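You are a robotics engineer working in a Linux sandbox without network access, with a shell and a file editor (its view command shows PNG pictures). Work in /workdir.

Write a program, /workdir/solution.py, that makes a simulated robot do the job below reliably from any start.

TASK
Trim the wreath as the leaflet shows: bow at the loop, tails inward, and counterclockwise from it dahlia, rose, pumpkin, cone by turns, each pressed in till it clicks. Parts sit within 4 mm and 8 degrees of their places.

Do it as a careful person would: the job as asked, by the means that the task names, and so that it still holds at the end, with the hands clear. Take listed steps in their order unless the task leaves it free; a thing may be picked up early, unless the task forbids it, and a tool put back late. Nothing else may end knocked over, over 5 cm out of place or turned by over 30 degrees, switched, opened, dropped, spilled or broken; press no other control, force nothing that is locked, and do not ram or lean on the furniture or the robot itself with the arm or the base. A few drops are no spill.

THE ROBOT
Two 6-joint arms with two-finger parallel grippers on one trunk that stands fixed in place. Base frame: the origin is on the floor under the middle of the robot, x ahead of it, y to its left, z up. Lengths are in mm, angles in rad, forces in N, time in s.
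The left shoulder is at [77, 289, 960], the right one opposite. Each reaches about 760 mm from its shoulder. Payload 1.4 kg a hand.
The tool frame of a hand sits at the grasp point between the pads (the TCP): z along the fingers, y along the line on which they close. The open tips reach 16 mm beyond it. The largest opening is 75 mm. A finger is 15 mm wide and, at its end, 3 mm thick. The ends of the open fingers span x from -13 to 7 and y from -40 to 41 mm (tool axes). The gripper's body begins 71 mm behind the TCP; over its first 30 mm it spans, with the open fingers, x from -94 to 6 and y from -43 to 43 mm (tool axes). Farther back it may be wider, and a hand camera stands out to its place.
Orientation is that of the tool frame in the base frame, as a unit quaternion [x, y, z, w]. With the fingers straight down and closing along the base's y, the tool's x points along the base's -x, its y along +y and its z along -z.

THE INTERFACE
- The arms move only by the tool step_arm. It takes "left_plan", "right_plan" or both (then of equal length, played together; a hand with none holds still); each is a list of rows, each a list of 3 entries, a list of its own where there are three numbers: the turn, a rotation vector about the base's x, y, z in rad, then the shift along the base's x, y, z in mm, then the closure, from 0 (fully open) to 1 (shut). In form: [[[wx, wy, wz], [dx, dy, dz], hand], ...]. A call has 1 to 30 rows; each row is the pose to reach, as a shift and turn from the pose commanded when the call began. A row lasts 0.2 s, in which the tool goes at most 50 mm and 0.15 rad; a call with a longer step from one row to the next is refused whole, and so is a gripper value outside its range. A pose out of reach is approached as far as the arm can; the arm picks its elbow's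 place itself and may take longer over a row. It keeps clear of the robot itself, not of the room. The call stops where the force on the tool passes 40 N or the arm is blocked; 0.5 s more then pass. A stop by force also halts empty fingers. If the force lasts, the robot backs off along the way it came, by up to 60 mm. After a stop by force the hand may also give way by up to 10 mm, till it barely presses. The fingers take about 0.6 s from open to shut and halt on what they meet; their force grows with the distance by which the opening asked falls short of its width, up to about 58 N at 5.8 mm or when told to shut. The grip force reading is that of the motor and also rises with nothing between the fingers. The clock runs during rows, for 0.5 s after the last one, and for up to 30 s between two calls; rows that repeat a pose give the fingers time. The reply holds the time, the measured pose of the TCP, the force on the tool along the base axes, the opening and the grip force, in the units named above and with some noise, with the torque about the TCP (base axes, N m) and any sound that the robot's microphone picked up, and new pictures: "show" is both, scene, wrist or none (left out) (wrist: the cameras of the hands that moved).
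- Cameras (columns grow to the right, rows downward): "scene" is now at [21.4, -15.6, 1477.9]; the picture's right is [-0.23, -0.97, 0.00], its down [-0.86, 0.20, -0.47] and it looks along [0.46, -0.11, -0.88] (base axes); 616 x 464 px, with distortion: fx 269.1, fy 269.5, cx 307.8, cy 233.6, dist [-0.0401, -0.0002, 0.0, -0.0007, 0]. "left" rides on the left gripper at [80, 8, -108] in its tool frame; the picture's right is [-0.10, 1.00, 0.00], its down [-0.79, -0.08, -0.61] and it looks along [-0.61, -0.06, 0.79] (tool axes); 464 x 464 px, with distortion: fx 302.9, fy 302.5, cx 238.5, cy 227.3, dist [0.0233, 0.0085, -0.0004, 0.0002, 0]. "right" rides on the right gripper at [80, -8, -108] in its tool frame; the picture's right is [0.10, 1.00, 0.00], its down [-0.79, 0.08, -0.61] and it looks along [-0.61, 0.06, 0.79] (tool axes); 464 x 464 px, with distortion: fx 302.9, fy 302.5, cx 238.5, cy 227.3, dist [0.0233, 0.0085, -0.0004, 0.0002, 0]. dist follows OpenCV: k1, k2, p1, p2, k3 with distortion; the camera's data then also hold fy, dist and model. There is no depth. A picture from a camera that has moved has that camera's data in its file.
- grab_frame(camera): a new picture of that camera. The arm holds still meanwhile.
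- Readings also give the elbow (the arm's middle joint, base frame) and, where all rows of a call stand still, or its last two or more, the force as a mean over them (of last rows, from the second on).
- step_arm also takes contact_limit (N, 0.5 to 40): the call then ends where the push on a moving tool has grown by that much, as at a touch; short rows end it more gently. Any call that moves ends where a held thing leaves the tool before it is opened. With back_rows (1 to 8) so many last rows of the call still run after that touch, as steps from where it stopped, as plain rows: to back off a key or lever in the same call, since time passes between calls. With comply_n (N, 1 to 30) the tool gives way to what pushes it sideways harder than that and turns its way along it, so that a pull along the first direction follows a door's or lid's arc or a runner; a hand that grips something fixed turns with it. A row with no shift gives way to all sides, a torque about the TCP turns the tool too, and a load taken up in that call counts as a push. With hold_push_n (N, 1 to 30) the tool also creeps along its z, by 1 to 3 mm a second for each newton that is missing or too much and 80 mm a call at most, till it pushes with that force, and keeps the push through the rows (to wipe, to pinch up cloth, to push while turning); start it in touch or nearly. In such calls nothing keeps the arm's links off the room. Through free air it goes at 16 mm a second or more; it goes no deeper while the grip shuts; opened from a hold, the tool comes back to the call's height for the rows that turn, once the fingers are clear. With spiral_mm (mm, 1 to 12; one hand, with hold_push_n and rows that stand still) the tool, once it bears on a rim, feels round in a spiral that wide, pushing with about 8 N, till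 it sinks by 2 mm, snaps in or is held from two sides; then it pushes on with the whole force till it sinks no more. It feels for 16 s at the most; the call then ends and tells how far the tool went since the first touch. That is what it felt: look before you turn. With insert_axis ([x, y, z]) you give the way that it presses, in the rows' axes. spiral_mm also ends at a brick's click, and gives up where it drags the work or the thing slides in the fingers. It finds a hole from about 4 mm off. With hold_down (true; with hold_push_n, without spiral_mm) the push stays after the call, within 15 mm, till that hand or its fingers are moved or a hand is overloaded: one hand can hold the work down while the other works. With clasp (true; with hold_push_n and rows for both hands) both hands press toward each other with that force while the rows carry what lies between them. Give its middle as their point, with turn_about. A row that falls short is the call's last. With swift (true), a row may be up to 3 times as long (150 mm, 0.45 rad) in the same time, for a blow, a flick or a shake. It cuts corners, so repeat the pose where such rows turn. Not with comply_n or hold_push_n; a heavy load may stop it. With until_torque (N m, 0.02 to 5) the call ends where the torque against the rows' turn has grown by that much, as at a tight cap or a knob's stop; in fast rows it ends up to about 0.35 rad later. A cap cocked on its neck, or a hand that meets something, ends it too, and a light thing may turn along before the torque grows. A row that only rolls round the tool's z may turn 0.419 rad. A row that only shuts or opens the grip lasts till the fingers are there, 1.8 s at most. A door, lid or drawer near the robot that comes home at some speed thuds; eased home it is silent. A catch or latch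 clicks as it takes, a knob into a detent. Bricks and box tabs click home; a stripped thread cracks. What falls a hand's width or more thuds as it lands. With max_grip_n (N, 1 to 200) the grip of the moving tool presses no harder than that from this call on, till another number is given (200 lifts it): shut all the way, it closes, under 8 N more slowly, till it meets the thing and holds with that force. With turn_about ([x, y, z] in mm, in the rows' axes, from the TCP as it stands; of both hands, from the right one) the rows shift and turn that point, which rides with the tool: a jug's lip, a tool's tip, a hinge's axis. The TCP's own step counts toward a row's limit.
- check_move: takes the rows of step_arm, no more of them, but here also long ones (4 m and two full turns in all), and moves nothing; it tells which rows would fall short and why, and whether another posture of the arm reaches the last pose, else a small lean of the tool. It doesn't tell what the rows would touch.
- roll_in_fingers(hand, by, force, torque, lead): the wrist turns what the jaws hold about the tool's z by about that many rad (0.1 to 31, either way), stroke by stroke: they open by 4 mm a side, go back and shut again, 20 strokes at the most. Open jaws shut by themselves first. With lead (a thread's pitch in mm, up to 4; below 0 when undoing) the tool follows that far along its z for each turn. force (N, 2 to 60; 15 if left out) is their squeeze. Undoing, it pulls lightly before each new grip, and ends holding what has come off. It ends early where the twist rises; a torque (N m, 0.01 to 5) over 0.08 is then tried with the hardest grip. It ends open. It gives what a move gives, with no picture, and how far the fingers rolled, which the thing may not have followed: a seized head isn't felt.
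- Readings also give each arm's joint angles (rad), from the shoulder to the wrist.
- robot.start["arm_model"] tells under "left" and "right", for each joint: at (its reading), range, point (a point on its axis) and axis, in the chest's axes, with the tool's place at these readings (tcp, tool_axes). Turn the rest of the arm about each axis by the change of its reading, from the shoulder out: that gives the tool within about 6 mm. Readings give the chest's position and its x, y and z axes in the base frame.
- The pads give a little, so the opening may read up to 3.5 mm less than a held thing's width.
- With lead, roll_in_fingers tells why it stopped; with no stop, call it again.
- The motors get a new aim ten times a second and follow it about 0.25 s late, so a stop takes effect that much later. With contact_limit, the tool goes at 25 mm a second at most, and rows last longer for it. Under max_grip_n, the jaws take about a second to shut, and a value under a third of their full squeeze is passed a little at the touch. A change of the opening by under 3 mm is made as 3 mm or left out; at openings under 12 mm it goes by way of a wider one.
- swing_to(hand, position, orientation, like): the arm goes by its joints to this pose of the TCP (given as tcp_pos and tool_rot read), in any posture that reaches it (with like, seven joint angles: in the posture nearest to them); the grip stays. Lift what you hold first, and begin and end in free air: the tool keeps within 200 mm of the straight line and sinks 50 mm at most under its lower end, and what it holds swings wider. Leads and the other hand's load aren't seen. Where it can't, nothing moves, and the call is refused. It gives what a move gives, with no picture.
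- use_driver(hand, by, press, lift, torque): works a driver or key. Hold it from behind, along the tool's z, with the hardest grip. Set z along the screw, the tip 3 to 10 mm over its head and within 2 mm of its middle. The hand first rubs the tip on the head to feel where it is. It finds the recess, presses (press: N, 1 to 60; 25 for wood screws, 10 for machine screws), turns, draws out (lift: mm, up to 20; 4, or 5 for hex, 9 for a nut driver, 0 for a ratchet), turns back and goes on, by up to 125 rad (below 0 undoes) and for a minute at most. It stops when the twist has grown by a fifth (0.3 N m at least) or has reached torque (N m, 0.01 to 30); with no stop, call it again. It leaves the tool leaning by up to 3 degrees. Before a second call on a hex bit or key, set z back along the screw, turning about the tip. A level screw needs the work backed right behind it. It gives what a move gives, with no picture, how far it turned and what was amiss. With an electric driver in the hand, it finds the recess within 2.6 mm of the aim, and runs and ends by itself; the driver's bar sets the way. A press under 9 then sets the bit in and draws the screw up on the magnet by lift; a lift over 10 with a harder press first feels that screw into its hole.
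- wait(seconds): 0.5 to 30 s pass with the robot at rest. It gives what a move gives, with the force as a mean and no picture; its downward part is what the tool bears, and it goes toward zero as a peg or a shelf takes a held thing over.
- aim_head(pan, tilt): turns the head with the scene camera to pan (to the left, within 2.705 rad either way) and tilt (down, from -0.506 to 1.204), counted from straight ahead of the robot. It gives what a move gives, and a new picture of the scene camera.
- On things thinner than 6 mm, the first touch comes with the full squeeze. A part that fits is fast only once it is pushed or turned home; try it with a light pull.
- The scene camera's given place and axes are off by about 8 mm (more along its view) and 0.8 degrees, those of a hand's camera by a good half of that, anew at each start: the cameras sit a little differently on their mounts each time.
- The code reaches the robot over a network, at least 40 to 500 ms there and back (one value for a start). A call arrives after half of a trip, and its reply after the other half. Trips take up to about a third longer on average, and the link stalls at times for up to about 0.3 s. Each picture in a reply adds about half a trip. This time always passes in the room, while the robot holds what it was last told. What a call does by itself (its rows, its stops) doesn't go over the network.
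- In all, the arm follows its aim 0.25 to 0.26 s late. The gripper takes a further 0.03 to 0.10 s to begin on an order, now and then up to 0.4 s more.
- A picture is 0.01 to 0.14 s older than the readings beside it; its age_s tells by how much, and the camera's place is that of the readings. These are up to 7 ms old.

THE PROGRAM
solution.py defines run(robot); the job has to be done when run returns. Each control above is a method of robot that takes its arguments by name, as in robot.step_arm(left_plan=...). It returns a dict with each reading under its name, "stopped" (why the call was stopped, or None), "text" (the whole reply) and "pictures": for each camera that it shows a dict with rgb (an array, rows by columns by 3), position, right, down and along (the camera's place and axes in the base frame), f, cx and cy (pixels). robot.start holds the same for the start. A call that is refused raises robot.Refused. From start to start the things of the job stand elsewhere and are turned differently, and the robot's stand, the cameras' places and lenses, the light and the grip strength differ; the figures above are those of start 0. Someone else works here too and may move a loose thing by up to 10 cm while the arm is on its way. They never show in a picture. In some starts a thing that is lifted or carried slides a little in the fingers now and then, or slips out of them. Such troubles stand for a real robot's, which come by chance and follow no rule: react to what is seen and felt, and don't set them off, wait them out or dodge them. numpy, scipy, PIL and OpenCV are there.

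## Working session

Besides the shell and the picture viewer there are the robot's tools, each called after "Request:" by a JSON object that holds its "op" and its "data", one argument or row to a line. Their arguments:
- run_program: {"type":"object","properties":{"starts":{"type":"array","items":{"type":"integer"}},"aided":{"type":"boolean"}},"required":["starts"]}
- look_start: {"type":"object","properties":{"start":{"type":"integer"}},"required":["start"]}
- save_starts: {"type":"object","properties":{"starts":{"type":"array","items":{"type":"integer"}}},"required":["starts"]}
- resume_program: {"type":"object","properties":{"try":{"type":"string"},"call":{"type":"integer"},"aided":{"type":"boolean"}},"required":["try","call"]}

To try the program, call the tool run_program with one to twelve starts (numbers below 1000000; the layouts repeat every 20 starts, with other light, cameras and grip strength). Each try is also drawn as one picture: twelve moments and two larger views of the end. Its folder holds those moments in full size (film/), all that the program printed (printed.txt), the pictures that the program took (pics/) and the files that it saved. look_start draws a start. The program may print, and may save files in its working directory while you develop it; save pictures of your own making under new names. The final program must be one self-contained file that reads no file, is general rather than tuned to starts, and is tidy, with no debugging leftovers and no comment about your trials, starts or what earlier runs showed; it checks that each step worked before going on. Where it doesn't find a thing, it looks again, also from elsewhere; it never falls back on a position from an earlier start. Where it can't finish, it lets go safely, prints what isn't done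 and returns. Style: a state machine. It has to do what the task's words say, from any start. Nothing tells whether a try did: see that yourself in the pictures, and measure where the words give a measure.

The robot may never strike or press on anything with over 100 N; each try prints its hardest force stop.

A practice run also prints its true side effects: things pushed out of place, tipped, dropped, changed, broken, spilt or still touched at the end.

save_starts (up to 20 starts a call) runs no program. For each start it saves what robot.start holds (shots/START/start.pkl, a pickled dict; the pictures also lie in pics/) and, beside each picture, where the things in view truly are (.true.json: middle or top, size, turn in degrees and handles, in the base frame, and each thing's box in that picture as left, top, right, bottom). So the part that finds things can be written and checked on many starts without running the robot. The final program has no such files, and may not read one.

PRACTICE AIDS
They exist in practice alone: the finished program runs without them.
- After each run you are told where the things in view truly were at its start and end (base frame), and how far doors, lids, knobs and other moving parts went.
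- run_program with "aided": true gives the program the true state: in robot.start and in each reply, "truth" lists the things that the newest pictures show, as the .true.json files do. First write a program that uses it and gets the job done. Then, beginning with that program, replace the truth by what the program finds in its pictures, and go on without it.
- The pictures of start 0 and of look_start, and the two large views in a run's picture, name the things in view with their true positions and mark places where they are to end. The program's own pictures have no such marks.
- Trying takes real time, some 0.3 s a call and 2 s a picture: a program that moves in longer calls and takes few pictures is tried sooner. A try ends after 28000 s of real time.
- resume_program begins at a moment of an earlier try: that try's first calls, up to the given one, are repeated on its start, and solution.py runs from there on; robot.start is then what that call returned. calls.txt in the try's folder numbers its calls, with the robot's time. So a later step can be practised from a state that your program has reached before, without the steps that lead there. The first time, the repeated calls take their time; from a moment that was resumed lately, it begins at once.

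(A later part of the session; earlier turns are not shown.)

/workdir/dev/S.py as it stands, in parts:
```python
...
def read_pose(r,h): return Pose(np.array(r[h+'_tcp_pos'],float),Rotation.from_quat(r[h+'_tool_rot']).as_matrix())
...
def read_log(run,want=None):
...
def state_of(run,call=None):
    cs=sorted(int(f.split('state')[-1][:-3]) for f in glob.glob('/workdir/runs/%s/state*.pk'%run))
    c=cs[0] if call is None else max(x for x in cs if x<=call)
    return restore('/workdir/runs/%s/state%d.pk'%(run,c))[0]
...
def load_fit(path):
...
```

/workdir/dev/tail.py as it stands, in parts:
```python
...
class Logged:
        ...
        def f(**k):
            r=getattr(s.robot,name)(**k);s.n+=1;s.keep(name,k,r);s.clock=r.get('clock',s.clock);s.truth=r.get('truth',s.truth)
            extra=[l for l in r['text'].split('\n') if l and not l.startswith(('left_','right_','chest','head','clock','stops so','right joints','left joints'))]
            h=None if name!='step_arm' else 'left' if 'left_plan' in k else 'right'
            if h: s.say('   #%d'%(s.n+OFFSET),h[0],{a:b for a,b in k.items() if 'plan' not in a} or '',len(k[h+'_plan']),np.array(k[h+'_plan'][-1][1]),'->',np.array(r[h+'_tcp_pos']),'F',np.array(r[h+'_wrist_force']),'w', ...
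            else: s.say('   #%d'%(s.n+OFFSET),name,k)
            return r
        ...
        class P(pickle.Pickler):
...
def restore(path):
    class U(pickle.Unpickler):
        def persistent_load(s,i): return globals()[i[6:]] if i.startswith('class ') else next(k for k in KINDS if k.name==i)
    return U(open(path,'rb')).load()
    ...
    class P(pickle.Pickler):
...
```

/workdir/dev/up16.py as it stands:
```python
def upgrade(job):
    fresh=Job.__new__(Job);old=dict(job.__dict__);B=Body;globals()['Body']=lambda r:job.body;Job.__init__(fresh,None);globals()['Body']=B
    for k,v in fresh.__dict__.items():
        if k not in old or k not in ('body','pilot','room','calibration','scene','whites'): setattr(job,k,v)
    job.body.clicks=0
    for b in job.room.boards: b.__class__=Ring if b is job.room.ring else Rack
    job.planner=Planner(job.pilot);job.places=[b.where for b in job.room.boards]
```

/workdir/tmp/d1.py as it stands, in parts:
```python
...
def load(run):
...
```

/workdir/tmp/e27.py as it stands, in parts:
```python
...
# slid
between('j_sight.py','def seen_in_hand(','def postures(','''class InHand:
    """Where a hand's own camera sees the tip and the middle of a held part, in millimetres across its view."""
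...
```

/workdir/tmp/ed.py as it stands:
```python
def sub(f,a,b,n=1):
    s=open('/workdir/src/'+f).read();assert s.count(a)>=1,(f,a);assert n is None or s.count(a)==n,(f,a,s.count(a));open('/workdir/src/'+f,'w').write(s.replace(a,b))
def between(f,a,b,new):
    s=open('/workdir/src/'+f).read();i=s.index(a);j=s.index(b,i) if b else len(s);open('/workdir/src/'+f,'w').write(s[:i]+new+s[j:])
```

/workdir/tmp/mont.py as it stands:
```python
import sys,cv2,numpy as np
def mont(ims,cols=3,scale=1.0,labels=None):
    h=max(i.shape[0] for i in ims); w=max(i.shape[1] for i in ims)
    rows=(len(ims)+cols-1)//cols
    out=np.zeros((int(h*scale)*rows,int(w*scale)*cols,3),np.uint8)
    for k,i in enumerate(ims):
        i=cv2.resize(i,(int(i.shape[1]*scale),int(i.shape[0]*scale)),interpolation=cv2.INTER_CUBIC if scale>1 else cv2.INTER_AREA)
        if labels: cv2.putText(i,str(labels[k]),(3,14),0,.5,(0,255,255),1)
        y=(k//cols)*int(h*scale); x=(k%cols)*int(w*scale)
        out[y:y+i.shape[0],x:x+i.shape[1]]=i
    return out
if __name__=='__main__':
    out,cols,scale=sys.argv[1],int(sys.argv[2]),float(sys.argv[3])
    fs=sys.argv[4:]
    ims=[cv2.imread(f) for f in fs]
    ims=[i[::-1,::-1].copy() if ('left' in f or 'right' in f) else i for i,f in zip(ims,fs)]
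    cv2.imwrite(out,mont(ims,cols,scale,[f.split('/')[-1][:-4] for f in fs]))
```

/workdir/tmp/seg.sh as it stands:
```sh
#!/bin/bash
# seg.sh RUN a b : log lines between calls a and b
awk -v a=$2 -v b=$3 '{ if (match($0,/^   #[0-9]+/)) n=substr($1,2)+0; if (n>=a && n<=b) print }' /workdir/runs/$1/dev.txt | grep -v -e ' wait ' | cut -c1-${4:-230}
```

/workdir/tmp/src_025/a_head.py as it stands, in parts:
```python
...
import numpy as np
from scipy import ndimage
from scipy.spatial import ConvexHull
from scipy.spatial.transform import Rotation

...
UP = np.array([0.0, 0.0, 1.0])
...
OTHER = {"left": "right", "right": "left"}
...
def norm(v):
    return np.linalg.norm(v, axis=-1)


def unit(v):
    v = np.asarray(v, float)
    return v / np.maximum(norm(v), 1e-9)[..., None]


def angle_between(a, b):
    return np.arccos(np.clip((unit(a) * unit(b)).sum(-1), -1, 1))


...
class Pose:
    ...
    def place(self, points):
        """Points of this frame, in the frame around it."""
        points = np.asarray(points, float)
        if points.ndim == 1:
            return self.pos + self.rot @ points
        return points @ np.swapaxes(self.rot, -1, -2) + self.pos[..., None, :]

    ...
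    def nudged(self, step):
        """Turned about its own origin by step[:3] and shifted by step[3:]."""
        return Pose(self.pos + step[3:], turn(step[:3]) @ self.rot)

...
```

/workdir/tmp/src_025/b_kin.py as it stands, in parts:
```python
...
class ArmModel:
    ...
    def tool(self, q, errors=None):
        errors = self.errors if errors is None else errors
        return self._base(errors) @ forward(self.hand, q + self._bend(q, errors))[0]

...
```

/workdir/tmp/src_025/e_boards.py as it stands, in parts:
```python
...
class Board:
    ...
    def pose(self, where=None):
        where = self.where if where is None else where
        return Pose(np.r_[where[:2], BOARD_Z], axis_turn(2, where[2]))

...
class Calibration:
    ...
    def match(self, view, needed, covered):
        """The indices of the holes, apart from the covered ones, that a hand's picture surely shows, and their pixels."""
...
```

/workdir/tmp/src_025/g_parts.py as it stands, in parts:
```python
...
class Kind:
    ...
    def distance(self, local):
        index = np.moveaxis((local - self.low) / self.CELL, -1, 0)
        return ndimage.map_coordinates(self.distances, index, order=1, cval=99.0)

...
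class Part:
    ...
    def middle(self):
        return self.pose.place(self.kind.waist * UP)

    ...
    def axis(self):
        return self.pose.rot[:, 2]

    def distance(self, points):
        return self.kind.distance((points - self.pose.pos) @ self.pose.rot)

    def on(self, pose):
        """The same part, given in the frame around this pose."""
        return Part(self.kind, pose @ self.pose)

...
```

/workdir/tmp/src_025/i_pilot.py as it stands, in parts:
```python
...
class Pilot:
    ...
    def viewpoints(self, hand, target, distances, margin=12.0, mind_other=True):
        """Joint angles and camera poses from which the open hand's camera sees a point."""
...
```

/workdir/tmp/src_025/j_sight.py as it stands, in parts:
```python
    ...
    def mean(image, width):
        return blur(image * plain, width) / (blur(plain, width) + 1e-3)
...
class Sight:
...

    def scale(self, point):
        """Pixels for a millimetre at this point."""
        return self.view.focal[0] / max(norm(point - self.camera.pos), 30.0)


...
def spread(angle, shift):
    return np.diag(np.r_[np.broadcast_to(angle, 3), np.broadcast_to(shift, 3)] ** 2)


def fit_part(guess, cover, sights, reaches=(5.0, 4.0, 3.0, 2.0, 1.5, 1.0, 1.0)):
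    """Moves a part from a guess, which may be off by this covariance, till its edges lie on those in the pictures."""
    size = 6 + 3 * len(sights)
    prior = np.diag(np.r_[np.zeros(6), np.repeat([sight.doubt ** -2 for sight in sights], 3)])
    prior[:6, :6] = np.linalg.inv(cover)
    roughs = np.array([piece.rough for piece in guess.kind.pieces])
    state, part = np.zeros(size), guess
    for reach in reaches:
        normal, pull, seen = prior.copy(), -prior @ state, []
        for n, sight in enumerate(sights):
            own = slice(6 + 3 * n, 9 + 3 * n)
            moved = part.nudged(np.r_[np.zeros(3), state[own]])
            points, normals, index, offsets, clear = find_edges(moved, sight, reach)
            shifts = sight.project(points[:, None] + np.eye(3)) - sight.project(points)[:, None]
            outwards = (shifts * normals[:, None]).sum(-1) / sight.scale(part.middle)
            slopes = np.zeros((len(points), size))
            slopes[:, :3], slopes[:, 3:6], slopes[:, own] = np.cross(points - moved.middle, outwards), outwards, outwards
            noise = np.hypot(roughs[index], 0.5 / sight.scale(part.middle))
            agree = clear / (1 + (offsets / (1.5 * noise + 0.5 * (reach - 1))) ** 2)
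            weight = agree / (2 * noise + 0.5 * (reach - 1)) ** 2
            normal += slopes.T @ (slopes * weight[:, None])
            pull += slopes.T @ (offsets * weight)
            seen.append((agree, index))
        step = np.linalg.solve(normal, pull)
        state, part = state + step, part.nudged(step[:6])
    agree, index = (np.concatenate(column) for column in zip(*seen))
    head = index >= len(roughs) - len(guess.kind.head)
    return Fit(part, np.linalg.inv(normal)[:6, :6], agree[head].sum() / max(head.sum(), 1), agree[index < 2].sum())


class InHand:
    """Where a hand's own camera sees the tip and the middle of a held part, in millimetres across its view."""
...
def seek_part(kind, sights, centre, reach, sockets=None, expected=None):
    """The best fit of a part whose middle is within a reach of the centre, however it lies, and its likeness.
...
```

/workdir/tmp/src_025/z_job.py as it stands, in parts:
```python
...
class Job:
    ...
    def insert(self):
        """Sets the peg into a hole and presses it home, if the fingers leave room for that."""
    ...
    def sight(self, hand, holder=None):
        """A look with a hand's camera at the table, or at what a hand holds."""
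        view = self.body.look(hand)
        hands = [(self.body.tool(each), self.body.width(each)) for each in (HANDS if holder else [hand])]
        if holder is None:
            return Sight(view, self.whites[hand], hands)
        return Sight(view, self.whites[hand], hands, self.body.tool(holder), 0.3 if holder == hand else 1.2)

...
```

```bash
cd /workdir; tmp/seg.sh 025_start33 1186 1480 | grep -v "^   #" | grep -v -e partly -e "^==" -e spots | cut -c1-200 | head -70
```

```text
EXAMINE cone right [ 350.7 -479.   759.2] tilt 97.73 score 2469.79 head 0.63 stem 106.90 true ([463.0, -138.0, 779.0], 0, 179.0)
GRASP right cost 1.13 [ 350.3 -475.7  762.9] z [ 0.9 -6.7 -7.4] open 61.00 axis in hand [-6.4  0.   7.7]
  last look 969.84
INSPECT right w 41.40 middle [-0.2 -1.1  3.7] axis [-6.5 -0.5  7.6] tip moved [ 0.1  1.  -0.7] score 1318.53 head 0.43 stem 93.83 doubt 1.76 0.90
  seat cost inf
PASS right cost 0.35 width 41.00 axis in taker [-2.6  0.  -9.7] giver z [ 1.3  9.3 -3.4] taker z [ 3.1 -9.4 -1.7]
  giver pushed 0.04
INSPECT left w 42.20 middle [ 0.3 -1.   4.8] axis [-2.3  0.7 -9.7] tip moved [-0.5 -4.  -1.1] score 1261.54 head 0.42 stem 50.61 doubt 1.91 1.16
INSPECT left w 42.20 middle [ 0.4 -1.2  5. ] axis [-2.4  0.4 -9.7] tip moved [0.5 0.8 0.2] score 1277.31 head 0.32 stem 102.66 doubt 1.14 1.09
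  seat cost 0.12
SEAT 4 cost 0.12 z [ 2.4  0.3 -9.7]
  holes [ 4 21 24 23] True moved [-0.5  1.4  0. ] slid 0.06 stems 1.11 0.00
PECK [-0.7  0.1  2.7] [-1.3 -0.  -1.6] surface 0.00 [0.3 1.5 3.3]
PECK [ 0.8 -0.2 -0.1] [ 0.1 -0.3 -1.5] surface -1.56 [-0.1 -0.2  3.3]
PECK [0.3 1.9 1.1] [ 0.1  2.4 -1.5] surface -1.54 [ 0.6 -0.4  6.6]
PECK [-0.7 -1.8 -0.4] [-0.8 -1.8 -1.7] surface -1.53 [-1.  -0.1  3.9]
PECK [0.9 0.8 0.7] [ 0.1  0.5 -1.6] surface -1.54 [-0.3 -0.8  5. ]
PECK [ 0.5 -1.9  1.6] [ 1.6 -1.9 -1.9] surface -1.56 [-0.6  0.2  4.8]
PECK [-2.5  1.7 -0.1] [-2.7  1.7 -1.5] surface -1.59 [ 0.1 -0.1  6.2]
PECK [3.5 0.6 0.8] [ 2.8  0.9 -1.8] surface -1.56 [0.3 0.3 4.4]
PECK [-2.6 -0.4  1.5] [-1.6 -1.2 -1.6] surface -1.59 [-0.5 -0.4  4.8]
PECK [-0.3  2.7  2.3] [ 0.5  2.2 -2. ] surface -1.56 [-0.9  0.   7.6]
SETBACK the cone didn't find its hole 
INSPECT left w 42.20 middle [-0.3 -1.   5.6] axis [-2.2  0.6 -9.7] tip moved [-1.7 -0.4  0.8] score 1143.95 head 0.37 stem 59.26 doubt 1.68 1.28
INSPECT left w 42.20 middle [-0.2 -0.8  5.7] axis [-2.4  0.5 -9.7] tip moved [ 1.   0.6 -0. ] score 1150.18 head 0.32 stem 94.54 doubt 1.17 1.03
  seat cost 1.61
SEAT 4 cost 0.11 z [ 2.5  0.3 -9.7]
  holes [ 4 21 24 23] True moved [-0.1  0.1  0. ] slid 0.08 stems 1.59 0.00
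PECK [-0.4  0.6  2.4] [-1.5  0.4 -2.2] surface 0.00 [-0.9  1.7  3.7]
PECK [ 2.5 -0.3 -0.8] [ 2.2 -0.4 -2.1] surface -2.21 [ 0.7 -1.4  5.5]
PECK [ 0.3 -1.6  2.9] [ 1.9 -2.4 -2.3] surface -2.17 [-1.   0.5  3.5]
PECK [1.8 1.5 2.7] [ 3.2  0.7 -2.2] surface -2.21 [ 0.1 -0.5  3.8]
PECK [-0.8  0.1  1.4] [-0.  -0.8 -2.1] surface -2.18 [-1.4  0.7  4.3]
PECK [0.1 2.6 2.3] [ 2.2  1.3 -1.9] surface -2.16 [ 1.4 -0.4  5.2]
PECK [-2.2 -1.4 -0.7] [-2.7 -1.5 -2.3] surface -2.15 [-0.2  1.1  4.4]
PECK [-0.4  1.2 -0.3] [-1.5  0.9 -1.8] surface -2.16 [-1.   0.6  2.7]
PECK [ 0.7 -1.  -0.7] [ 0.1 -1.  -2.1] surface -2.15 [-0.4  0.8  3.2]
PECK [-1.7 -1.9 -0.6] [-2.2 -2.3 -2. ] surface -2.13 [-0.4 -0.1  5.1]
SETBACK the cone didn't find its hole 
INSPECT left w 42.20 middle [ 0.4 -0.9  4.7] axis [-2.3  0.9 -9.7] tip moved [ 0.2 -1.7 -1. ] score 1281.93 head 0.41 stem 51.01 doubt 1.96 1.16
INSPECT left w 42.20 middle [ 0.  -1.5  5.1] axis [-2.2  0.5 -9.7] tip moved [-0.7  0.7  0.6] score 1402.30 head 0.33 stem 116.33 doubt 1.17 1.10
  seat cost 3.15
PASS left cost 1.54 width 41.00 axis in taker [7.7 0.  6.4] giver z [ 4.3 -8.3 -3.4] taker z [-1.5  8.6 -4.9]
  giver pushed 0.09
INSPECT right w 42.20 middle [-1.4  0.2  5.9] axis [ 7.8 -0.1  6.3] tip moved [-1.9  0.4  1.6] score 1284.48 head 0.42 stem 57.90 doubt 1.54 1.30
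  seat cost inf
PASS right cost 0.55 width 41.00 axis in taker [-7.7  0.  -6.4] giver z [ 7.9  5.  -3.4] taker z [-3.4 -7.1 -6.2]
  giver pushed 0.14
SETBACK the hands met 
INSPECT right w 41.40 middle [-1.3  0.6  5.1] axis [7.7 0.6 6.4] tip moved [ 0.5 -2.4 -1.2] score 1214.94 head 0.41 stem 47.02 doubt 1.51 1.41
  seat cost inf
```

```bash
cd /workdir; ls runs/025_start33/fits | grep png | awk -F_ '$1>1186 && $1<1345' | tr '\n' ' '; ls runs/025_start18/fits | grep png | awk -F_ '$1>80 && $1<215' | tr '\n' ' '; python3 - <<'EOF'
import cv2,glob,numpy as np
def rows(run,a,b):
    fs=[f for f in sorted(glob.glob('/workdir/runs/%s/fits/*.png'%run)) if a<int(f.split('/')[-1][:4])<b]
    ims=[cv2.imread(f) for f in fs];return [i for i in ims if i.shape[1]==600]
R=rows('025_start33',1215,1345)[:2]+rows('025_start18',95,215)[:2]
cv2.imwrite('/workdir/tmp/m.png',np.vstack([np.hstack(R[:2]),np.hstack(R[2:4])]))
EOF
```

```text
1198_0.png 1223_0.png 1249_0.png 1256_0.png 1329_0.png 1334_0.png 0093_0.png 0093_1.png 0115_0.png 0121_0.png 0192_0.png 0198_0.png 
```

View /workdir/tmp/m.png

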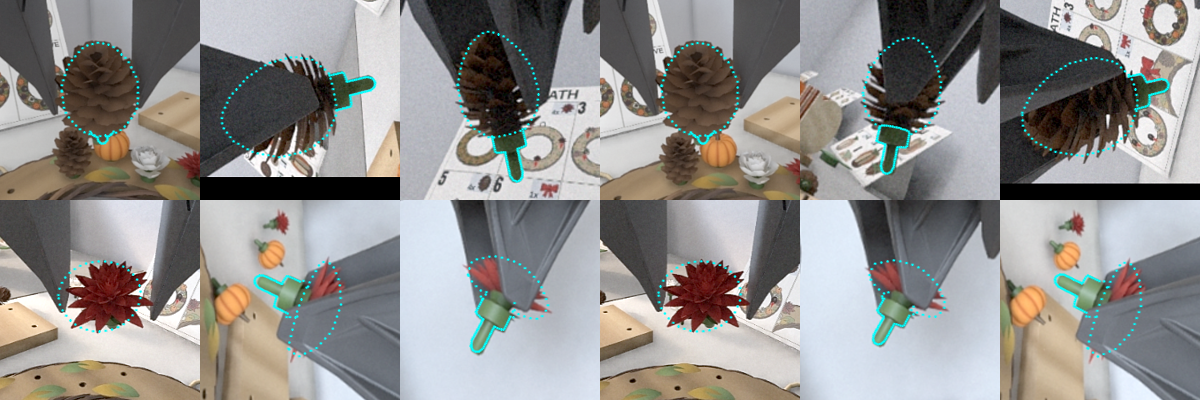

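```bash
cd /workdir; sed -n '/^def load_fit/,$p' dev/S.py | tail -12; cat > tmp/a20.py <<'EOF'
import sys,glob,re,copy;sys.path.insert(0,'/workdir/dev')
from S import *
out=[]
for run in sys.argv[1:]:
  for f in sorted(glob.glob('/workdir/runs/%s/fits/*.pk'%run)):
    kind,S_,a,k,fit,score,truth=restore(f)
    if 'expected' not in k or not kind.round or len(S_)<2: continue
    p=fit.part
    if p.axis[2]>-0.5 or p.axis[0]>0: continue
    r=load_fit(f);sights=r[1]
    if InHand(p,sights[0]).stem<18: continue
    for s in sights[1:]: s.doubt=2.5
    best=fit_part(p,spread(.15,4.),sights).part
    shifts=[]
    for s in sights[1:]:
        s2=copy.copy(s);s2.doubt=.01;g=fit_part(best,spread(.002,8.),[s2]).part;shifts.append(g.pose.pos-best.pose.pos)
    own=copy.copy(sights[0]);own.maps=dict(own.maps);own.maps['green']=0*own.maps['green']+.5
    errs=[]
    for d,sy in ((1.2,4),(2.,4),(3.,4),(3.,1.)):
        for s in sights[1:]: s.doubt=d
        g0=p if sy>2 else p.nudged(np.r_[0,0,0,0,-p.middle[1],0])
        g=fit_part(g0,spread(.15,[4.,sy,4.]),[own]+sights[1:]).part;e=g.pose.pos-best.pose.pos;errs.append(norm(e-best.axis*(e@best.axis)))
    out.append((kind.name,np.array(shifts),errs,best.middle[1],norm(p.pose.pos-best.pose.pos)))
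pickle.dump(out,open('/workdir/tmp/a20_%s.pk'%sys.argv[1],'wb'))
EOF
(python3 tmp/a20.py 025_start{0,4,9,16,25,30} & python3 tmp/a20.py 025_start{12,33,34,15,18,19}; wait); python3 - <<'EOF'
import pickle,glob,numpy as np
np.set_printoptions(precision=2,suppress=True)
O=sum((pickle.load(open(f,'rb')) for f in glob.glob('/workdir/tmp/a20_*.pk')),[])
sh=np.linalg.norm(np.vstack([o[1] for o in O]),axis=1);print(len(O),'shift pct',np.percentile(sh,[50,75,90,97,100]))
for k in ('dahlia','rose','pumpkin','cone'):
    E=np.array([o[2] for o in O if o[0]==k]);print(k,len(E),'rms',np.sqrt((E**2).mean(0)),'max',E.max(0),'y sd',np.std([o[3] for o in O if o[0]==k]).round(2),'change',np.percentile([o[4] for o in O if o[0]==k],[50,90,100]))
EOF
```

```text
    sights=[]
    for v,aa,kk in S: v.rgb=cv2.imdecode(_logs[run][v.call][v.camera]['rgb'],1);sights.append(Sight(v,*aa,**kk))
    return kind,sights,a,k,fit,score,truth
def tiles(ims,labels,width=1800,out='/workdir/tmp/m.png'):
    rows=[[]];w=0
    for im,l in zip(ims,labels):
        im=im.copy();cv2.putText(im,l,(2,12),0,.42,(0,255,255),1,cv2.LINE_AA);im[:,-2:]=255;im[-1:]=255
        if w+im.shape[1]>width: rows.append([]);w=0
        rows[-1].append(im);w+=im.shape[1]
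    rows=[np.hstack(r) for r in rows];W=max(r.shape[1] for r in rows)
    cv2.imwrite(out,np.vstack([np.pad(r,((0,0),(0,W-r.shape[1]),(0,0))) for r in rows]))
exec(open('/workdir/dev/up16.py').read(),globals());upgrade16=upgrade;del upgrade
173 shift pct [ 4.41  7.45  8.9   9.63 12.34]
dahlia 48 rms [3.32 3.28 3.27 2.72] max [6.49 6.22 6.   5.36] y sd 1.0 change [0.59 1.53 2.16]
rose 49 rms [4.16 4.17 3.99 3.34] max [10.08 10.88 10.46  7.72] y sd 1.87 change [1.25 2.13 2.37]
pumpkin 34 rms [1.08 1.13 1.22 1.2 ] max [2.89 2.91 2.58 2.59] y sd 0.2 change [0.26 0.65 1.27]
cone 42 rms [4.14 3.9  3.6  3.15] max [8.27 7.98 7.54 6.1 ] y sd 0.54 change [0.55 1.06 1.87]
```

```bash
cd /workdir; cat > tmp/a21.py <<'EOF'
import sys,glob,re,copy;sys.path.insert(0,'/workdir/dev')
from S import *
out=[]
for run in sys.argv[1:]:
  for f in sorted(glob.glob('/workdir/runs/%s/fits/*.pk'%run)):
    kind,S_,a,k,fit,score,truth=restore(f)
    if 'expected' not in k or not kind.round or len(S_)<2: continue
    p=fit.part
    if p.axis[2]>-0.5 or p.axis[0]>0: continue
    r=load_fit(f);sights=r[1]
    if InHand(p,sights[0]).stem<18: continue
    for s in sights[1:]: s.doubt=2.5
    best=fit_part(p,spread(.15,4.),sights).part
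    for s in sights[1:]:
        s2=copy.copy(s);s2.doubt=.01;g=fit_part(best,spread(.002,8.),[s2]).part;e=g.pose.pos-best.pose.pos;d=unit(best.pose.pos-s.camera.pos)
        out.append((run,kind.name,e-d*(e@d),e@d,d,s.view.camera,s.view.q,best.middle))
pickle.dump(out,open('/workdir/tmp/a21_%s.pk'%sys.argv[1],'wb'))
EOF
(python3 tmp/a21.py 025_start{0,4,9,16,25,30} & python3 tmp/a21.py 025_start{12,33,34,15,18,19}; wait); python3 - <<'EOF'
import pickle,glob,numpy as np
np.set_printoptions(precision=1,suppress=True,linewidth=200)
O=sum((pickle.load(open(f,'rb')) for f in glob.glob('/workdir/tmp/a21_*.pk')),[])
print(len(O),'across',np.percentile([np.linalg.norm(o[2]) for o in O],[50,75,90,100]),'along',np.percentile([o[3] for o in O],[5,25,50,75,95]))
for run in sorted({o[0] for o in O}):
  for cam in ('left','right'):
    A=[o for o in O if o[0]==run and o[5]==cam]
    if A: E=np.array([o[2] for o in A]);print(run[4:],cam[0],len(A),'mean',E.mean(0),'sd',E.std(0),'along %.1f'%np.mean([o[3] for o in A]),'dir',np.mean([o[4] for o in A],0),'y mid',np.mean([o[7][1] for o in A]).round(1))
EOF
```

```text
175 across [1.2 1.8 2.7 3.6] along [-9.3 -7.  -2.3 -0.1  5.5]
start0 l 6 mean [-0.   0.1  0.9] sd [0.2 0.2 0.5] along -5.2 dir [-0.1 -1.   0.1] y mid 0.2
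start0 r 8 mean [-0.9 -0.2  1.1] sd [0.4 0.3 0.6] along -0.9 dir [-0.   1.   0.1] y mid 1.0
start12 l 8 mean [-0.3  0.4  0.8] sd [0.7 0.4 0.6] along -7.1 dir [-0.  -0.9  0.2] y mid -0.1
start12 r 8 mean [-0.7 -0.2  1.2] sd [0.3 0.2 0.9] along 0.6 dir [-0.1  1.   0.1] y mid -0.1
start15 l 9 mean [0.1 0.  0.8] sd [0.4 0.2 0.7] along -6.7 dir [ 0.1 -1.   0. ] y mid 0.0
start15 r 6 mean [-0.4  0.3  1.1] sd [0.2 0.2 0.5] along -2.7 dir [ 0.3  0.9 -0.1] y mid 1.4
start16 l 8 mean [-0.2  0.1 -0.2] sd [0.6 0.3 0.9] along -4.8 dir [ 0.1 -0.9  0. ] y mid 0.0
start16 r 7 mean [-0.8 -0.2  1.4] sd [0.5 0.2 0.7] along -0.4 dir [-0.1  1.   0.1] y mid -0.8
start18 l 9 mean [0.3 0.1 0.6] sd [0.4 0.2 0.5] along -4.2 dir [ 0.1 -0.9 -0. ] y mid -0.3
start18 r 7 mean [-0.9  0.   1.3] sd [0.5 0.1 1. ] along 3.2 dir [0.1 1.  0. ] y mid 0.3
start19 l 7 mean [-0.   0.   0.2] sd [0.3 0.2 0.6] along -6.9 dir [ 0.1 -1.  -0. ] y mid 0.2
start19 r 6 mean [-0.9  0.1  1.9] sd [0.4 0.5 0.4] along 3.2 dir [ 0.1  1.  -0. ] y mid 0.8
start25 l 7 mean [0.7 0.1 0.5] sd [0.5 0.3 0.6] along -5.7 dir [-0.  -1.   0.1] y mid -0.1
start25 r 5 mean [-0.5  0.3  1.8] sd [0.2 0.4 0.8] along 0.2 dir [ 0.3  0.9 -0.2] y mid -0.1
start30 l 8 mean [ 0.1  0.2 -0. ] sd [0.4 0.3 0.8] along -5.8 dir [ 0.1 -0.9  0. ] y mid -0.2
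start30 r 9 mean [-1.8  0.1  1.7] sd [0.6 0.5 1. ] along 6.4 dir [ 0.1  1.  -0. ] y mid 0.7
start33 l 8 mean [-0.6  0.2  0.7] sd [0.5 0.3 0.9] along -5.9 dir [-0.1 -1.   0.1] y mid -0.3
start33 r 5 mean [-1.  -0.3  1.8] sd [0.2 0.6 0.9] along -3.0 dir [0.  1.  0.1] y mid 0.4
start34 l 7 mean [-0.  -0.   0.5] sd [0.3 0.2 0.5] along -5.8 dir [ 0.4 -0.9  0. ] y mid 0.1
start34 r 8 mean [-0.6  0.1  1. ] sd [0.4 0.6 0.7] along -2.2 dir [ 0.3  0.9 -0.1] y mid 0.8
start4 l 8 mean [0.4 0.1 0.9] sd [0.5 0.2 0.8] along -5.1 dir [-0.1 -1.   0.1] y mid -0.1
start4 r 6 mean [-1.1 -0.1  1.5] sd [0.5 0.2 0.8] along 2.8 dir [0. 1. 0.] y mid -0.9
start9 l 5 mean [0.1 0.2 0.6] sd [0.4 0.3 0.9] along -4.8 dir [ 0.2 -0.9 -0.1] y mid 0.3
start9 r 10 mean [-0.9  0.   1.5] sd [0.5 0.5 1.2] along -3.1 dir [0.1 0.9 0. ] y mid -0.1
```

```bash
cd /workdir; cat > tmp/e28.py <<'EOF'
import sys;sys.path.insert(0,'tmp')
from ed import sub,between
sub('j_sight.py','''    prior = np.diag(np.r_[np.zeros(6), np.repeat([sight.doubt ** -2 for sight in sights], 3)])
    prior[:6, :6] = np.linalg.inv(cover)
''','''    prior = np.linalg.inv(block_diag(cover, *(sight.leeway(guess.middle) for sight in sights)))
''')
sub('j_sight.py','''    size = 6 + 3 * len(sights)
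''','')
sub('j_sight.py','state, part = np.zeros(size), guess','state, part = np.zeros(len(prior)), guess')
sub('j_sight.py','slopes = np.zeros((len(points), size))','slopes = np.zeros((len(points), len(state)))')
sub('j_sight.py','''    def scale(self, point):''','''    def leeway(self, point):
        """The covariance of where a thing at this point seems to be; its size tells little of its distance."""
        line = point - self.camera.pos
        return self.doubt ** 2 * np.eye(3) + 0.04 ** 2 * np.outer(line, line)

    def scale(self, point):''')
sub('a_head.py','from scipy import ndimage\n','from scipy import ndimage\nfrom scipy.linalg import block_diag\n')
EOF
python3 tmp/e28.py; sed -i 's/for d,sy in .*/for d,sy in ((1.2,4),(2.,4),(1.2,1.5),(1.2,.8)):/; s/s.doubt=2.5/s.doubt=1.2/' tmp/a20.py
(python3 tmp/a20.py 025_start{0,4,9,16,25,30} & python3 tmp/a20.py 025_start{12,33,34,15,18,19}; wait); python3 - <<'EOF'
import pickle,glob,numpy as np
np.set_printoptions(precision=2,suppress=True)
O=sum((pickle.load(open(f,'rb')) for f in glob.glob('/workdir/tmp/a20_*.pk')),[])
for k in ('dahlia','rose','pumpkin','cone'):
    E=np.array([o[2] for o in O if o[0]==k]);print(k,len(E),'rms',np.sqrt((E**2).mean(0)),'max',E.max(0),'y sd',np.std([o[3] for o in O if o[0]==k]).round(2),'change',np.percentile([o[4] for o in O if o[0]==k],[50,90,100]))
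EOF
```

```text
dahlia 48 rms [1.84 1.9  2.04 2.14] max [4.38 4.04 6.54 7.33] y sd 0.96 change [0.69 0.95 1.4 ]
rose 49 rms [3.07 2.68 2.82 2.78] max [7.75 7.46 6.97 6.93] y sd 1.88 change [0.98 1.31 1.37]
pumpkin 34 rms [1.09 1.06 1.04 1.02] max [2.36 2.2  2.18 2.11] y sd 0.21 change [0.27 0.55 1.24]
cone 42 rms [2.83 2.75 2.57 2.36] max [6.76 6.76 5.82 5.24] y sd 0.47 change [0.66 1.03 1.45]
```

```bash
cd /workdir; cat > tmp/a22.py <<'EOF'
import sys,glob,re,copy;sys.path.insert(0,'/workdir/dev')
from S import *
out=[]
for run in sys.argv[1:]:
    L=read_log(run,());fits=sorted(glob.glob('/workdir/runs/%s/fits/*.pk'%run));n=0;pecks=[]
    for l in open('/workdir/runs/%s/dev.txt'%run):
        m=re.match(r'   #(\d+) (\w)',l)
        if m: n=int(m[1]);hand={'l':'left','r':'right'}.get(m[2],None) or (hand if 'hand' in dir() else None)
        if l.startswith('SEAT'): pecks=[]
        if l.startswith('PECK'): pecks.append(np.array(re.findall(r'\[([^\]]*)\]',l)[0].split(),float))
        if l.startswith('  lowered'):
            off=np.array(re.findall(r'\[([^\]]*)\]',l)[0].split(),float)
            f=[x for x in fits if int(x.split('/')[-1][:4])<n][-1];kind,sights,a,k,fit,score,truth=load_fit(f)
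            new=seek_part(kind,sights,*a,**k)[0];R=read_pose(L[n][2],hand).rot
            out.append((kind.name,off[:2],(R@(new.part.pose.pos-fit.part.pose.pos))[:2],len(pecks),InHand(fit.part,sights[0]).stem,np.degrees(new.tilt_doubt),np.degrees(fit.tilt_doubt),len(sights),np.degrees(angle_between(new.part.axis,fit.part.axis))))
pickle.dump(out,open('/workdir/tmp/a22_%s.pk'%sys.argv[1],'wb'))
EOF
(python3 tmp/a22.py 025_start{0,4,9,16,25,30} & python3 tmp/a22.py 025_start{12,33,34,15,18,19}; wait); python3 - <<'EOF'
import pickle,glob,numpy as np
np.set_printoptions(precision=2,suppress=True)
O=sum((pickle.load(open(f,'rb')) for f in glob.glob('/workdir/tmp/a22_*.pk')),[])
for k in ('dahlia','rose','pumpkin','cone','bow'):
    A=[o for o in O if o[0]==k];off=np.array([o[1] for o in A]);d=np.array([o[2] for o in A])
    print(k,len(A),'old rms %.2f new %.2f'%(np.sqrt((off**2).sum(1).mean()),np.sqrt(((off+d)**2).sum(1).mean())),'mean',off.mean(0),(off+d).mean(0),'doubt',np.percentile([o[5] for o in A],[50,90]),np.percentile([o[6] for o in A],[50,90]),'axis change',np.percentile([o[8] for o in A],[50,90,100]))
for o in O:
    if o[3]>3: print(o[0],o[1],o[2],o[3],'stem %.0f'%o[4])
EOF
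```

```text
dahlia 48 old rms 1.54 new 1.49 mean [-0.43 -0.33] [-0.25 -0.33] doubt [1.27 1.56] [1.33 1.68] axis change [0.65 1.59 9.19]
rose 48 old rms 1.17 new 1.56 mean [-0.02 -0.52] [ 0.34 -0.86] doubt [1.2  1.33] [1.24 1.34] axis change [0.4  0.86 1.52]
pumpkin 49 old rms 2.70 new 2.75 mean [-0.74 -0.56] [-0.76 -0.68] doubt [0.7  1.11] [0.7  1.05] axis change [0.1  0.3  0.69]
cone 49 old rms 1.91 new 1.92 mean [-0.36 -0.3 ] [-0.12 -0.44] doubt [1.07 1.19] [1.07 1.22] axis change [0.5  0.74 3.67]
bow 14 old rms 2.12 new 2.04 mean [0.11 0.1 ] [-0.25 -0.01] doubt [0.41 0.45] [0.4  0.45] axis change [0.06 0.19 0.24]
rose [-0.9 -0.3] [-0.16 -0.58] 5 stem 35
cone [-2.5 -3.6] [0.25 0.48] 4 stem 40
bow [2.2 0.1] [-0.25 -0.06] 4 stem 36
cone [-3.6 -0.3] [0.14 0.13] 7 stem 39
pumpkin [-2.  -0.9] [ 0.04 -0.14] 4 stem 29
pumpkin [-0.5 -1.5] [ 0.22 -0.4 ] 6 stem 16
cone [-2.1  0.5] [ 3.5  -0.88] 8 stem 0
```

```bash
cd /workdir; tmp/seg.sh 025_start9 608 632 200 | grep -v "^ *File\|^    [a-z]"; cat > tmp/v1.py <<'EOF'
import sys,glob,re;sys.path.insert(0,'/workdir/dev')
from S import *
for run,c in (('025_start9',630),('025_start25',1453)):
    job=state_of(run,c);body=job.body;P=job.pilot;hand=job.hand;other=OTHER[hand]
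    print(hand,body.tool(hand).pos,body.tool(hand).rot[:,2],P.loads[hand].middle,P.loads[hand].axis,body.tool(other).pos)
    part=P.loads[hand].on(body.tool(hand));t=part.pose.place(20*UP)
    for d,m,o in (([150.,185.],15,True),([150.,185.],15,False),([150.,185.],5,True),([220.],15,True),([260.],15,True)): print(len(P.viewpoints(other,t,d,m,o)[0]),end=' ')
    print(t)
EOF
python3 tmp/v1.py
```

```text
   #608 grab_frame {'camera': 'right'}
   #609 l  13 [ -22.9 -160.4 -386.8] -> [460.5 138.  884. ] F [0.8 0.7 0. ] w 75.1 0.1 t 975.3 
   #610 l  6 [ -35.5 -141.1   26.2] -> [424.1  -2.8 909.1] F [-1.   0.2 -0.4] w 75.1 0.1 t 977.1 
   #611 l  4 [23.2 15.1 -3.8] -> [447.6  10.6 906.9] F [ 0.4 -1.   1. ] w 75.1 0.0 t 978.6 
   #614 grab_frame {'camera': 'left'}
INSPECT right w 39.40 middle [2.2 0.2 5.4] axis [-4.9  6.4 -5.9] tip moved [ -7.4 -22.   -0.8] score 941.41 head 0.59 stem 52.24 doubt 0.64 0.95
  seat cost inf
== hand_over #614 t 980.80 cpu 55 mb 213 12:13:59
PASS right cost 1.77 width 41.00 axis in taker [-7.7  0.   6.4] giver z [ 1.1  9.3 -3.4] taker z [ 2.2 -9.7 -0.6]
   #615 l  11 [-122.9   28.4  198.8] -> [ 325.7   39.3 1104.6] F [-0.6  0.  -0.4] w 75.1 0.1 t 984.9 
   #616 l  11 [160.6 261.8 159.8] -> [ 485.7  301.4 1263.2] F [-0.1 -1.1 -0.8] w 75.1 0.1 t 987.7 
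   #618 r  16 [-57.2   4.8  24.4] -> [429.2 -16.4 927.8] F [-0.3  0.1  1.3] w 39.4 51.9 t 992.8 
   #620 l  2 [0. 0. 0.] -> [ 485.6  301.2 1263.4] F [-1.1  0.5 -0.3] w 55.1 0.0 t 995.1 
   #621 l  14 [ -66.9 -254.9 -336.5] -> [420.7  47.7 928.8] F [ 0.8 -0.6  0.2] w 55.1 0.2 t 998.5 
   #625 l  1 [-2.1 -0.8 -1.6] -> [417.9  46.5 926.9] F [-0.5  1.1  0.7] w 55.1 0.0 t 1002.7 
   #626 l  5 [ 12.1 -53.8  -2.8] -> [428.8  -7.3 924. ] F [-1.   1.1  0.5] w 55.1 0.0 t 1004.4 
  giver pushed 0.13
   #628 l  2 [0. 0. 0.] -> [429.1  -7.3 923.5] F [0.  0.7 0.3] w 41.6 52.6 t 1007.2 
   #629 r  2 [0. 0. 0.] -> [428.5 -16.2 928.1] F [-0.1  0.3 -0.2] w 51.5 0.1 t 1008.4 
   #630 r  4 [ -6.4 -51.   19.8] -> [422.5 -67.  946.1] F [-1.  -0.3 -0.4] w 51.5 0.0 t 1009.9 
== inspect #630 t 1009.90 cpu 55 mb 213 12:14:39
   #631 r  20 [  62.7 -233.6  319.5] -> [ 485.5 -298.8 1266. ] F [-1.9 -0.8 -0.6] w 51.5 0.1 t 1014.5 
left [429.42  -2.11 929.92] [ 0.21 -0.98 -0.06] [-0.85  0.    5.29] [-0.77 -0.    0.64] [425.81 -63.5  947.98]
247 1346 572 524 485 [420.92   0.92 922.77]
left [669.41 375.72 863.85] [ 0.61 -0.52 -0.59] [-1.56  0.21  7.52] [-0.72 -0.26  0.65] [ 487.55 -301.02 1258.57]
0 0 0 0 0 [665.14 390.71 857.59]
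```

```bash
cd /workdir; tmp/seg.sh 025_start9 631 638 160 | grep -v "^ *File\|^    [a-z]" | head; cat > tmp/v1.py <<'EOF'
import sys,glob,re;sys.path.insert(0,'/workdir/dev')
from S import *
for run,c,d in (('025_start9',630,638),('025_start25',1453,1463)):
    job=state_of(run,c);body=job.body;P=job.pilot;hand=job.hand;other=OTHER[hand];L=read_log(run,())
    for i in range(c,d): body.reading.update(L[i][2])
    print(hand,body.tool(hand).pos,body.tool(hand).rot[:,2],P.loads[hand].middle,P.loads[hand].axis,body.tool(other).pos)
    part=P.loads[hand].on(body.tool(hand));t=part.pose.place(20*UP)
    for d,m,o in (([150.,185.],15,True),([150.,185.],15,False),([150.,185.],5,True),([220.],15,True),([260.],15,True)): print(len(P.viewpoints(other,t,d,m,o)[0]),end=' ')
    print(t)
EOF
python3 tmp/v1.py
```

```text
   #631 r  20 [  62.7 -233.6  319.5] -> [ 485.5 -298.8 1266. ] F [-1.9 -0.8 -0.6] w 51.5 0.1 t 1014.5 
   #634 r  2 [0. 0. 0.] -> [ 485.3 -299.9 1268.2] F [-0.5 -0.6  0.6] w 75.1 0.1 t 1018.0 
   #635 l  12 [ 57.3  -7.1 -21.1] -> [485.9 -14.5 903.3] F [-1.   0.4  0.4] w 41.6 51.2 t 1021.1 
   #638 grab_frame {'camera': 'left'}
SETBACK cannot reshape array of size 0 into shape (0,newaxis,3) Traceback (most recent call last):
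ValueError: cannot reshape array of size 0 into shape (0,newaxis,3)

== recover #638 t 1023.40 cpu 55 mb 213 12:15:00
left [492.24 -15.4  906.05] [ 0.46 -0.34 -0.82] [-0.85  0.    5.29] [-0.77 -0.    0.64] [ 484.77 -300.4  1278.94]
0 1206 25 101 236 [483.16  -8.8  903.54]
left [ 461.18  300.94 1292.62] [ 1.   -0.04  0.06] [-1.56  0.21  7.52] [-0.72 -0.26  0.65] [ 487.55 -301.22 1258.67]
0 0 0 0 2 [ 455.51  307.1  1278.07]
```

```bash
cd /workdir; for a in "16 104 114" "12 784 793" "25 1092 1101" "33 360 369" "19 147 155" "30 910 918"; do set -- $a; echo "--- $1"; tmp/seg.sh 025_start$1 $2 $3 150 | grep -v -e "^==" -e grab -e spots | sed 's/  */ /g; s/ t [0-9.]* *$//' | tail -8; done
```

```text
--- 16
 #107 l 9 [ 26.7 -257.4 41.3] -> [678.2 215. 914. ] F [1.7 0.1 0.3] w 75.1 0.0
 #108 l 20 [ 3.1 172. -48.2] -> [683.7 382.8 875.6] F [0.8 0.5 0.3] w 75.1 0.1
EXAMINE dahlia left [762. 458.2 769.4] tilt 0.03 score 1000.99 head 0.51 stem 80.72 true ([756.0, 462.0, 762.0], 0, 104.0)
GRASP left cost 2.85 [749.2 455.9 776.9] z [ 8.5 1.5 -5. ] open 66.00 axis in hand [-8.7 -0. -5. ]
 #113 l 2 [0. 0. 0.] -> [683.5 383.4 873.9] F [ 1.1 -0.7 -0.2] w 65.9 0.1
 #114 l 12 [ 30.2 102.4 66.6] -> [713.9 487.1 940.6] F [2.4 0.4 0.6] w 65.9 0.1
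--- 12
 #788 r 7 [-14.6 17.5 -4.2] -> [ 655.6 -206.5 867.2] F [ 0.7 -0.5 -0.7] w 74.9 0.0
EXAMINE pumpkin right [ 722.8 -228. 758.9] tilt 57.62 score 1582.50 head 0.85 stem 10.77 true ([723.0, -232.0, 758.0], 57, -31.0)
GRASP right cost 1.41 [ 719.5 -229.6 762.3] z [ 6.7 3.1 -6.7] open 61.00 axis in hand [ 1.7 0. -9.8]
 #792 r 2 [0. 0. 0.] -> [ 655.1 -206.3 867.6] F [-0.7 -1.1 1.4] w 60.8 0.0
 #793 r 8 [ 51. -30.4 -5.2] -> [ 706.7 -235.8 867.8] F [-0.8 -0.6 0.2] w 60.8 0.1
--- 25
 #1094 l 14 [ 45.6 -42. 40.4] -> [678.8 278.1 877.4] F [-0.1 -0.8 0.1] w 74.7 0.0
 #1095 l 6 [-49.7 103.7 -53.4] -> [631.9 381.5 834.6] F [ 1. 0.6 -0.4] w 74.7 0.1
EXAMINE cone left [690.2 369. 757.7] tilt 82.76 score 1885.60 head 0.57 stem 80.04 true ([687.0, 376.0, 759.0], 82, 28.0)
GRASP left cost 2.36 [674.8 394.1 766.7] z [ 4.8 1.3 -8.7] open 26.00 axis in hand [10. -0. -0.9]
 #1100 l 2 [0. 0. 0.] -> [629.4 380.6 829.5] F [-0.5 -0.4 1.3] w 26.0 0.0
 #1101 l 8 [ -0.2 -242.2 33.3] -> [627.8 140.4 858.1] F [-0.2 -1. -1.5] w 26.0 0.2
--- 33
 #363 l 17 [-32.4 -78.5 46.5] -> [660.5 203.8 911.6] F [ 1. -0.1 0.3] w 74.7 0.0
 #364 l 3 [-20. -12.4 -31.1] -> [641.5 191. 882.6] F [1.8 0.2 0.1] w 74.7 0.1
EXAMINE rose left [736.5 260.3 776. ] tilt 0.02 score 1709.34 head 0.49 stem 80.72 true ([746.0, 263.0, 764.0], 0, 129.0)
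GRASP left cost 0.47 [732.7 260.3 779.3] z [ 7.7 -0. -6.4] open 58.00 axis in hand [-7.7 -0. -6.4]
 #368 l 2 [0. 0. 0.] -> [641.4 191.1 882.4] F [ 0.7 -0.3 0.2] w 57.7 0.1
 #369 l 12 [ 69.8 188.5 48.8] -> [710.2 378.3 936.2] F [-0.9 1.4 -0.7] w 57.7 0.1
--- 19
 #149 r 20 [167.2 3.8 72. ] -> [ 426.2 -301.1 930.5] F [ 1.9 0.7 -0.2] w 74.7 0.0
 #150 r 8 [-149.1 35.9 -66.1] -> [ 278.5 -265. 862.6] F [ 1.1 -0.1 0.3] w 74.7 0.0
EXAMINE dahlia right [ 291.3 -285.2 769.6] tilt 0.01 score 862.99 head 0.52 stem 32.49 true ([282.0, -279.0, 762.0], 0, -89.0)
GRASP right cost 0.26 [ 289.6 -287.3 777.1] z [ 2.2 2.6 -9.4] open 66.00 axis in hand [-3.4 0. -9.4]
 #154 r 2 [0. 0. 0.] -> [ 278. -264.7 862.5] F [-0.3 0.2 0.2] w 65.5 0.1
 #155 r 20 [ 38.5 126.5 177.1] -> [ 314.8 -136.2 1039. ] F [ 0.4 -0.1 -0.6] w 65.5 0.0
--- 30
 #911 r 8 [ 21.7 185.8 31.5] -> [ 526.3 -215.7 883.6] F [-0.5 -0.6 -0.2] w 74.4 0.1
 #912 r 15 [ 16.3 -133.9 -15.3] -> [ 544.2 -348.8 875.1] F [-0.6 -1. -0.1] w 74.4 0.1
 #913 r 3 [-20.1 12.4 -24.9] -> [ 523.4 -338.4 847.2] F [-0.3 0.1 0. ] w 74.4 0.1
EXAMINE cone right [ 540.1 -389. 757.1] tilt 83.74 score 1509.75 head 0.45 stem 20.53 true ([375.0, -265.0, 781.0], 0, -90.0)
GRASP right cost 2.23 [ 564.8 -391.3 764.4] z [ 3.2 -0.3 -9.5] open 26.00 axis in hand [ 9.1 -0. -4.2]
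 #917 r 2 [0. 0. 0.] -> [ 523. -338.5 847.3] F [ 0. -0.2 -0.6] w 25.9 0.0
 #918 r 14 [ 89.9 146.4 315.9] -> [ 613.4 -192.7 1162.8] F [2. 0.9 2.4] w 25.9 0.0
```

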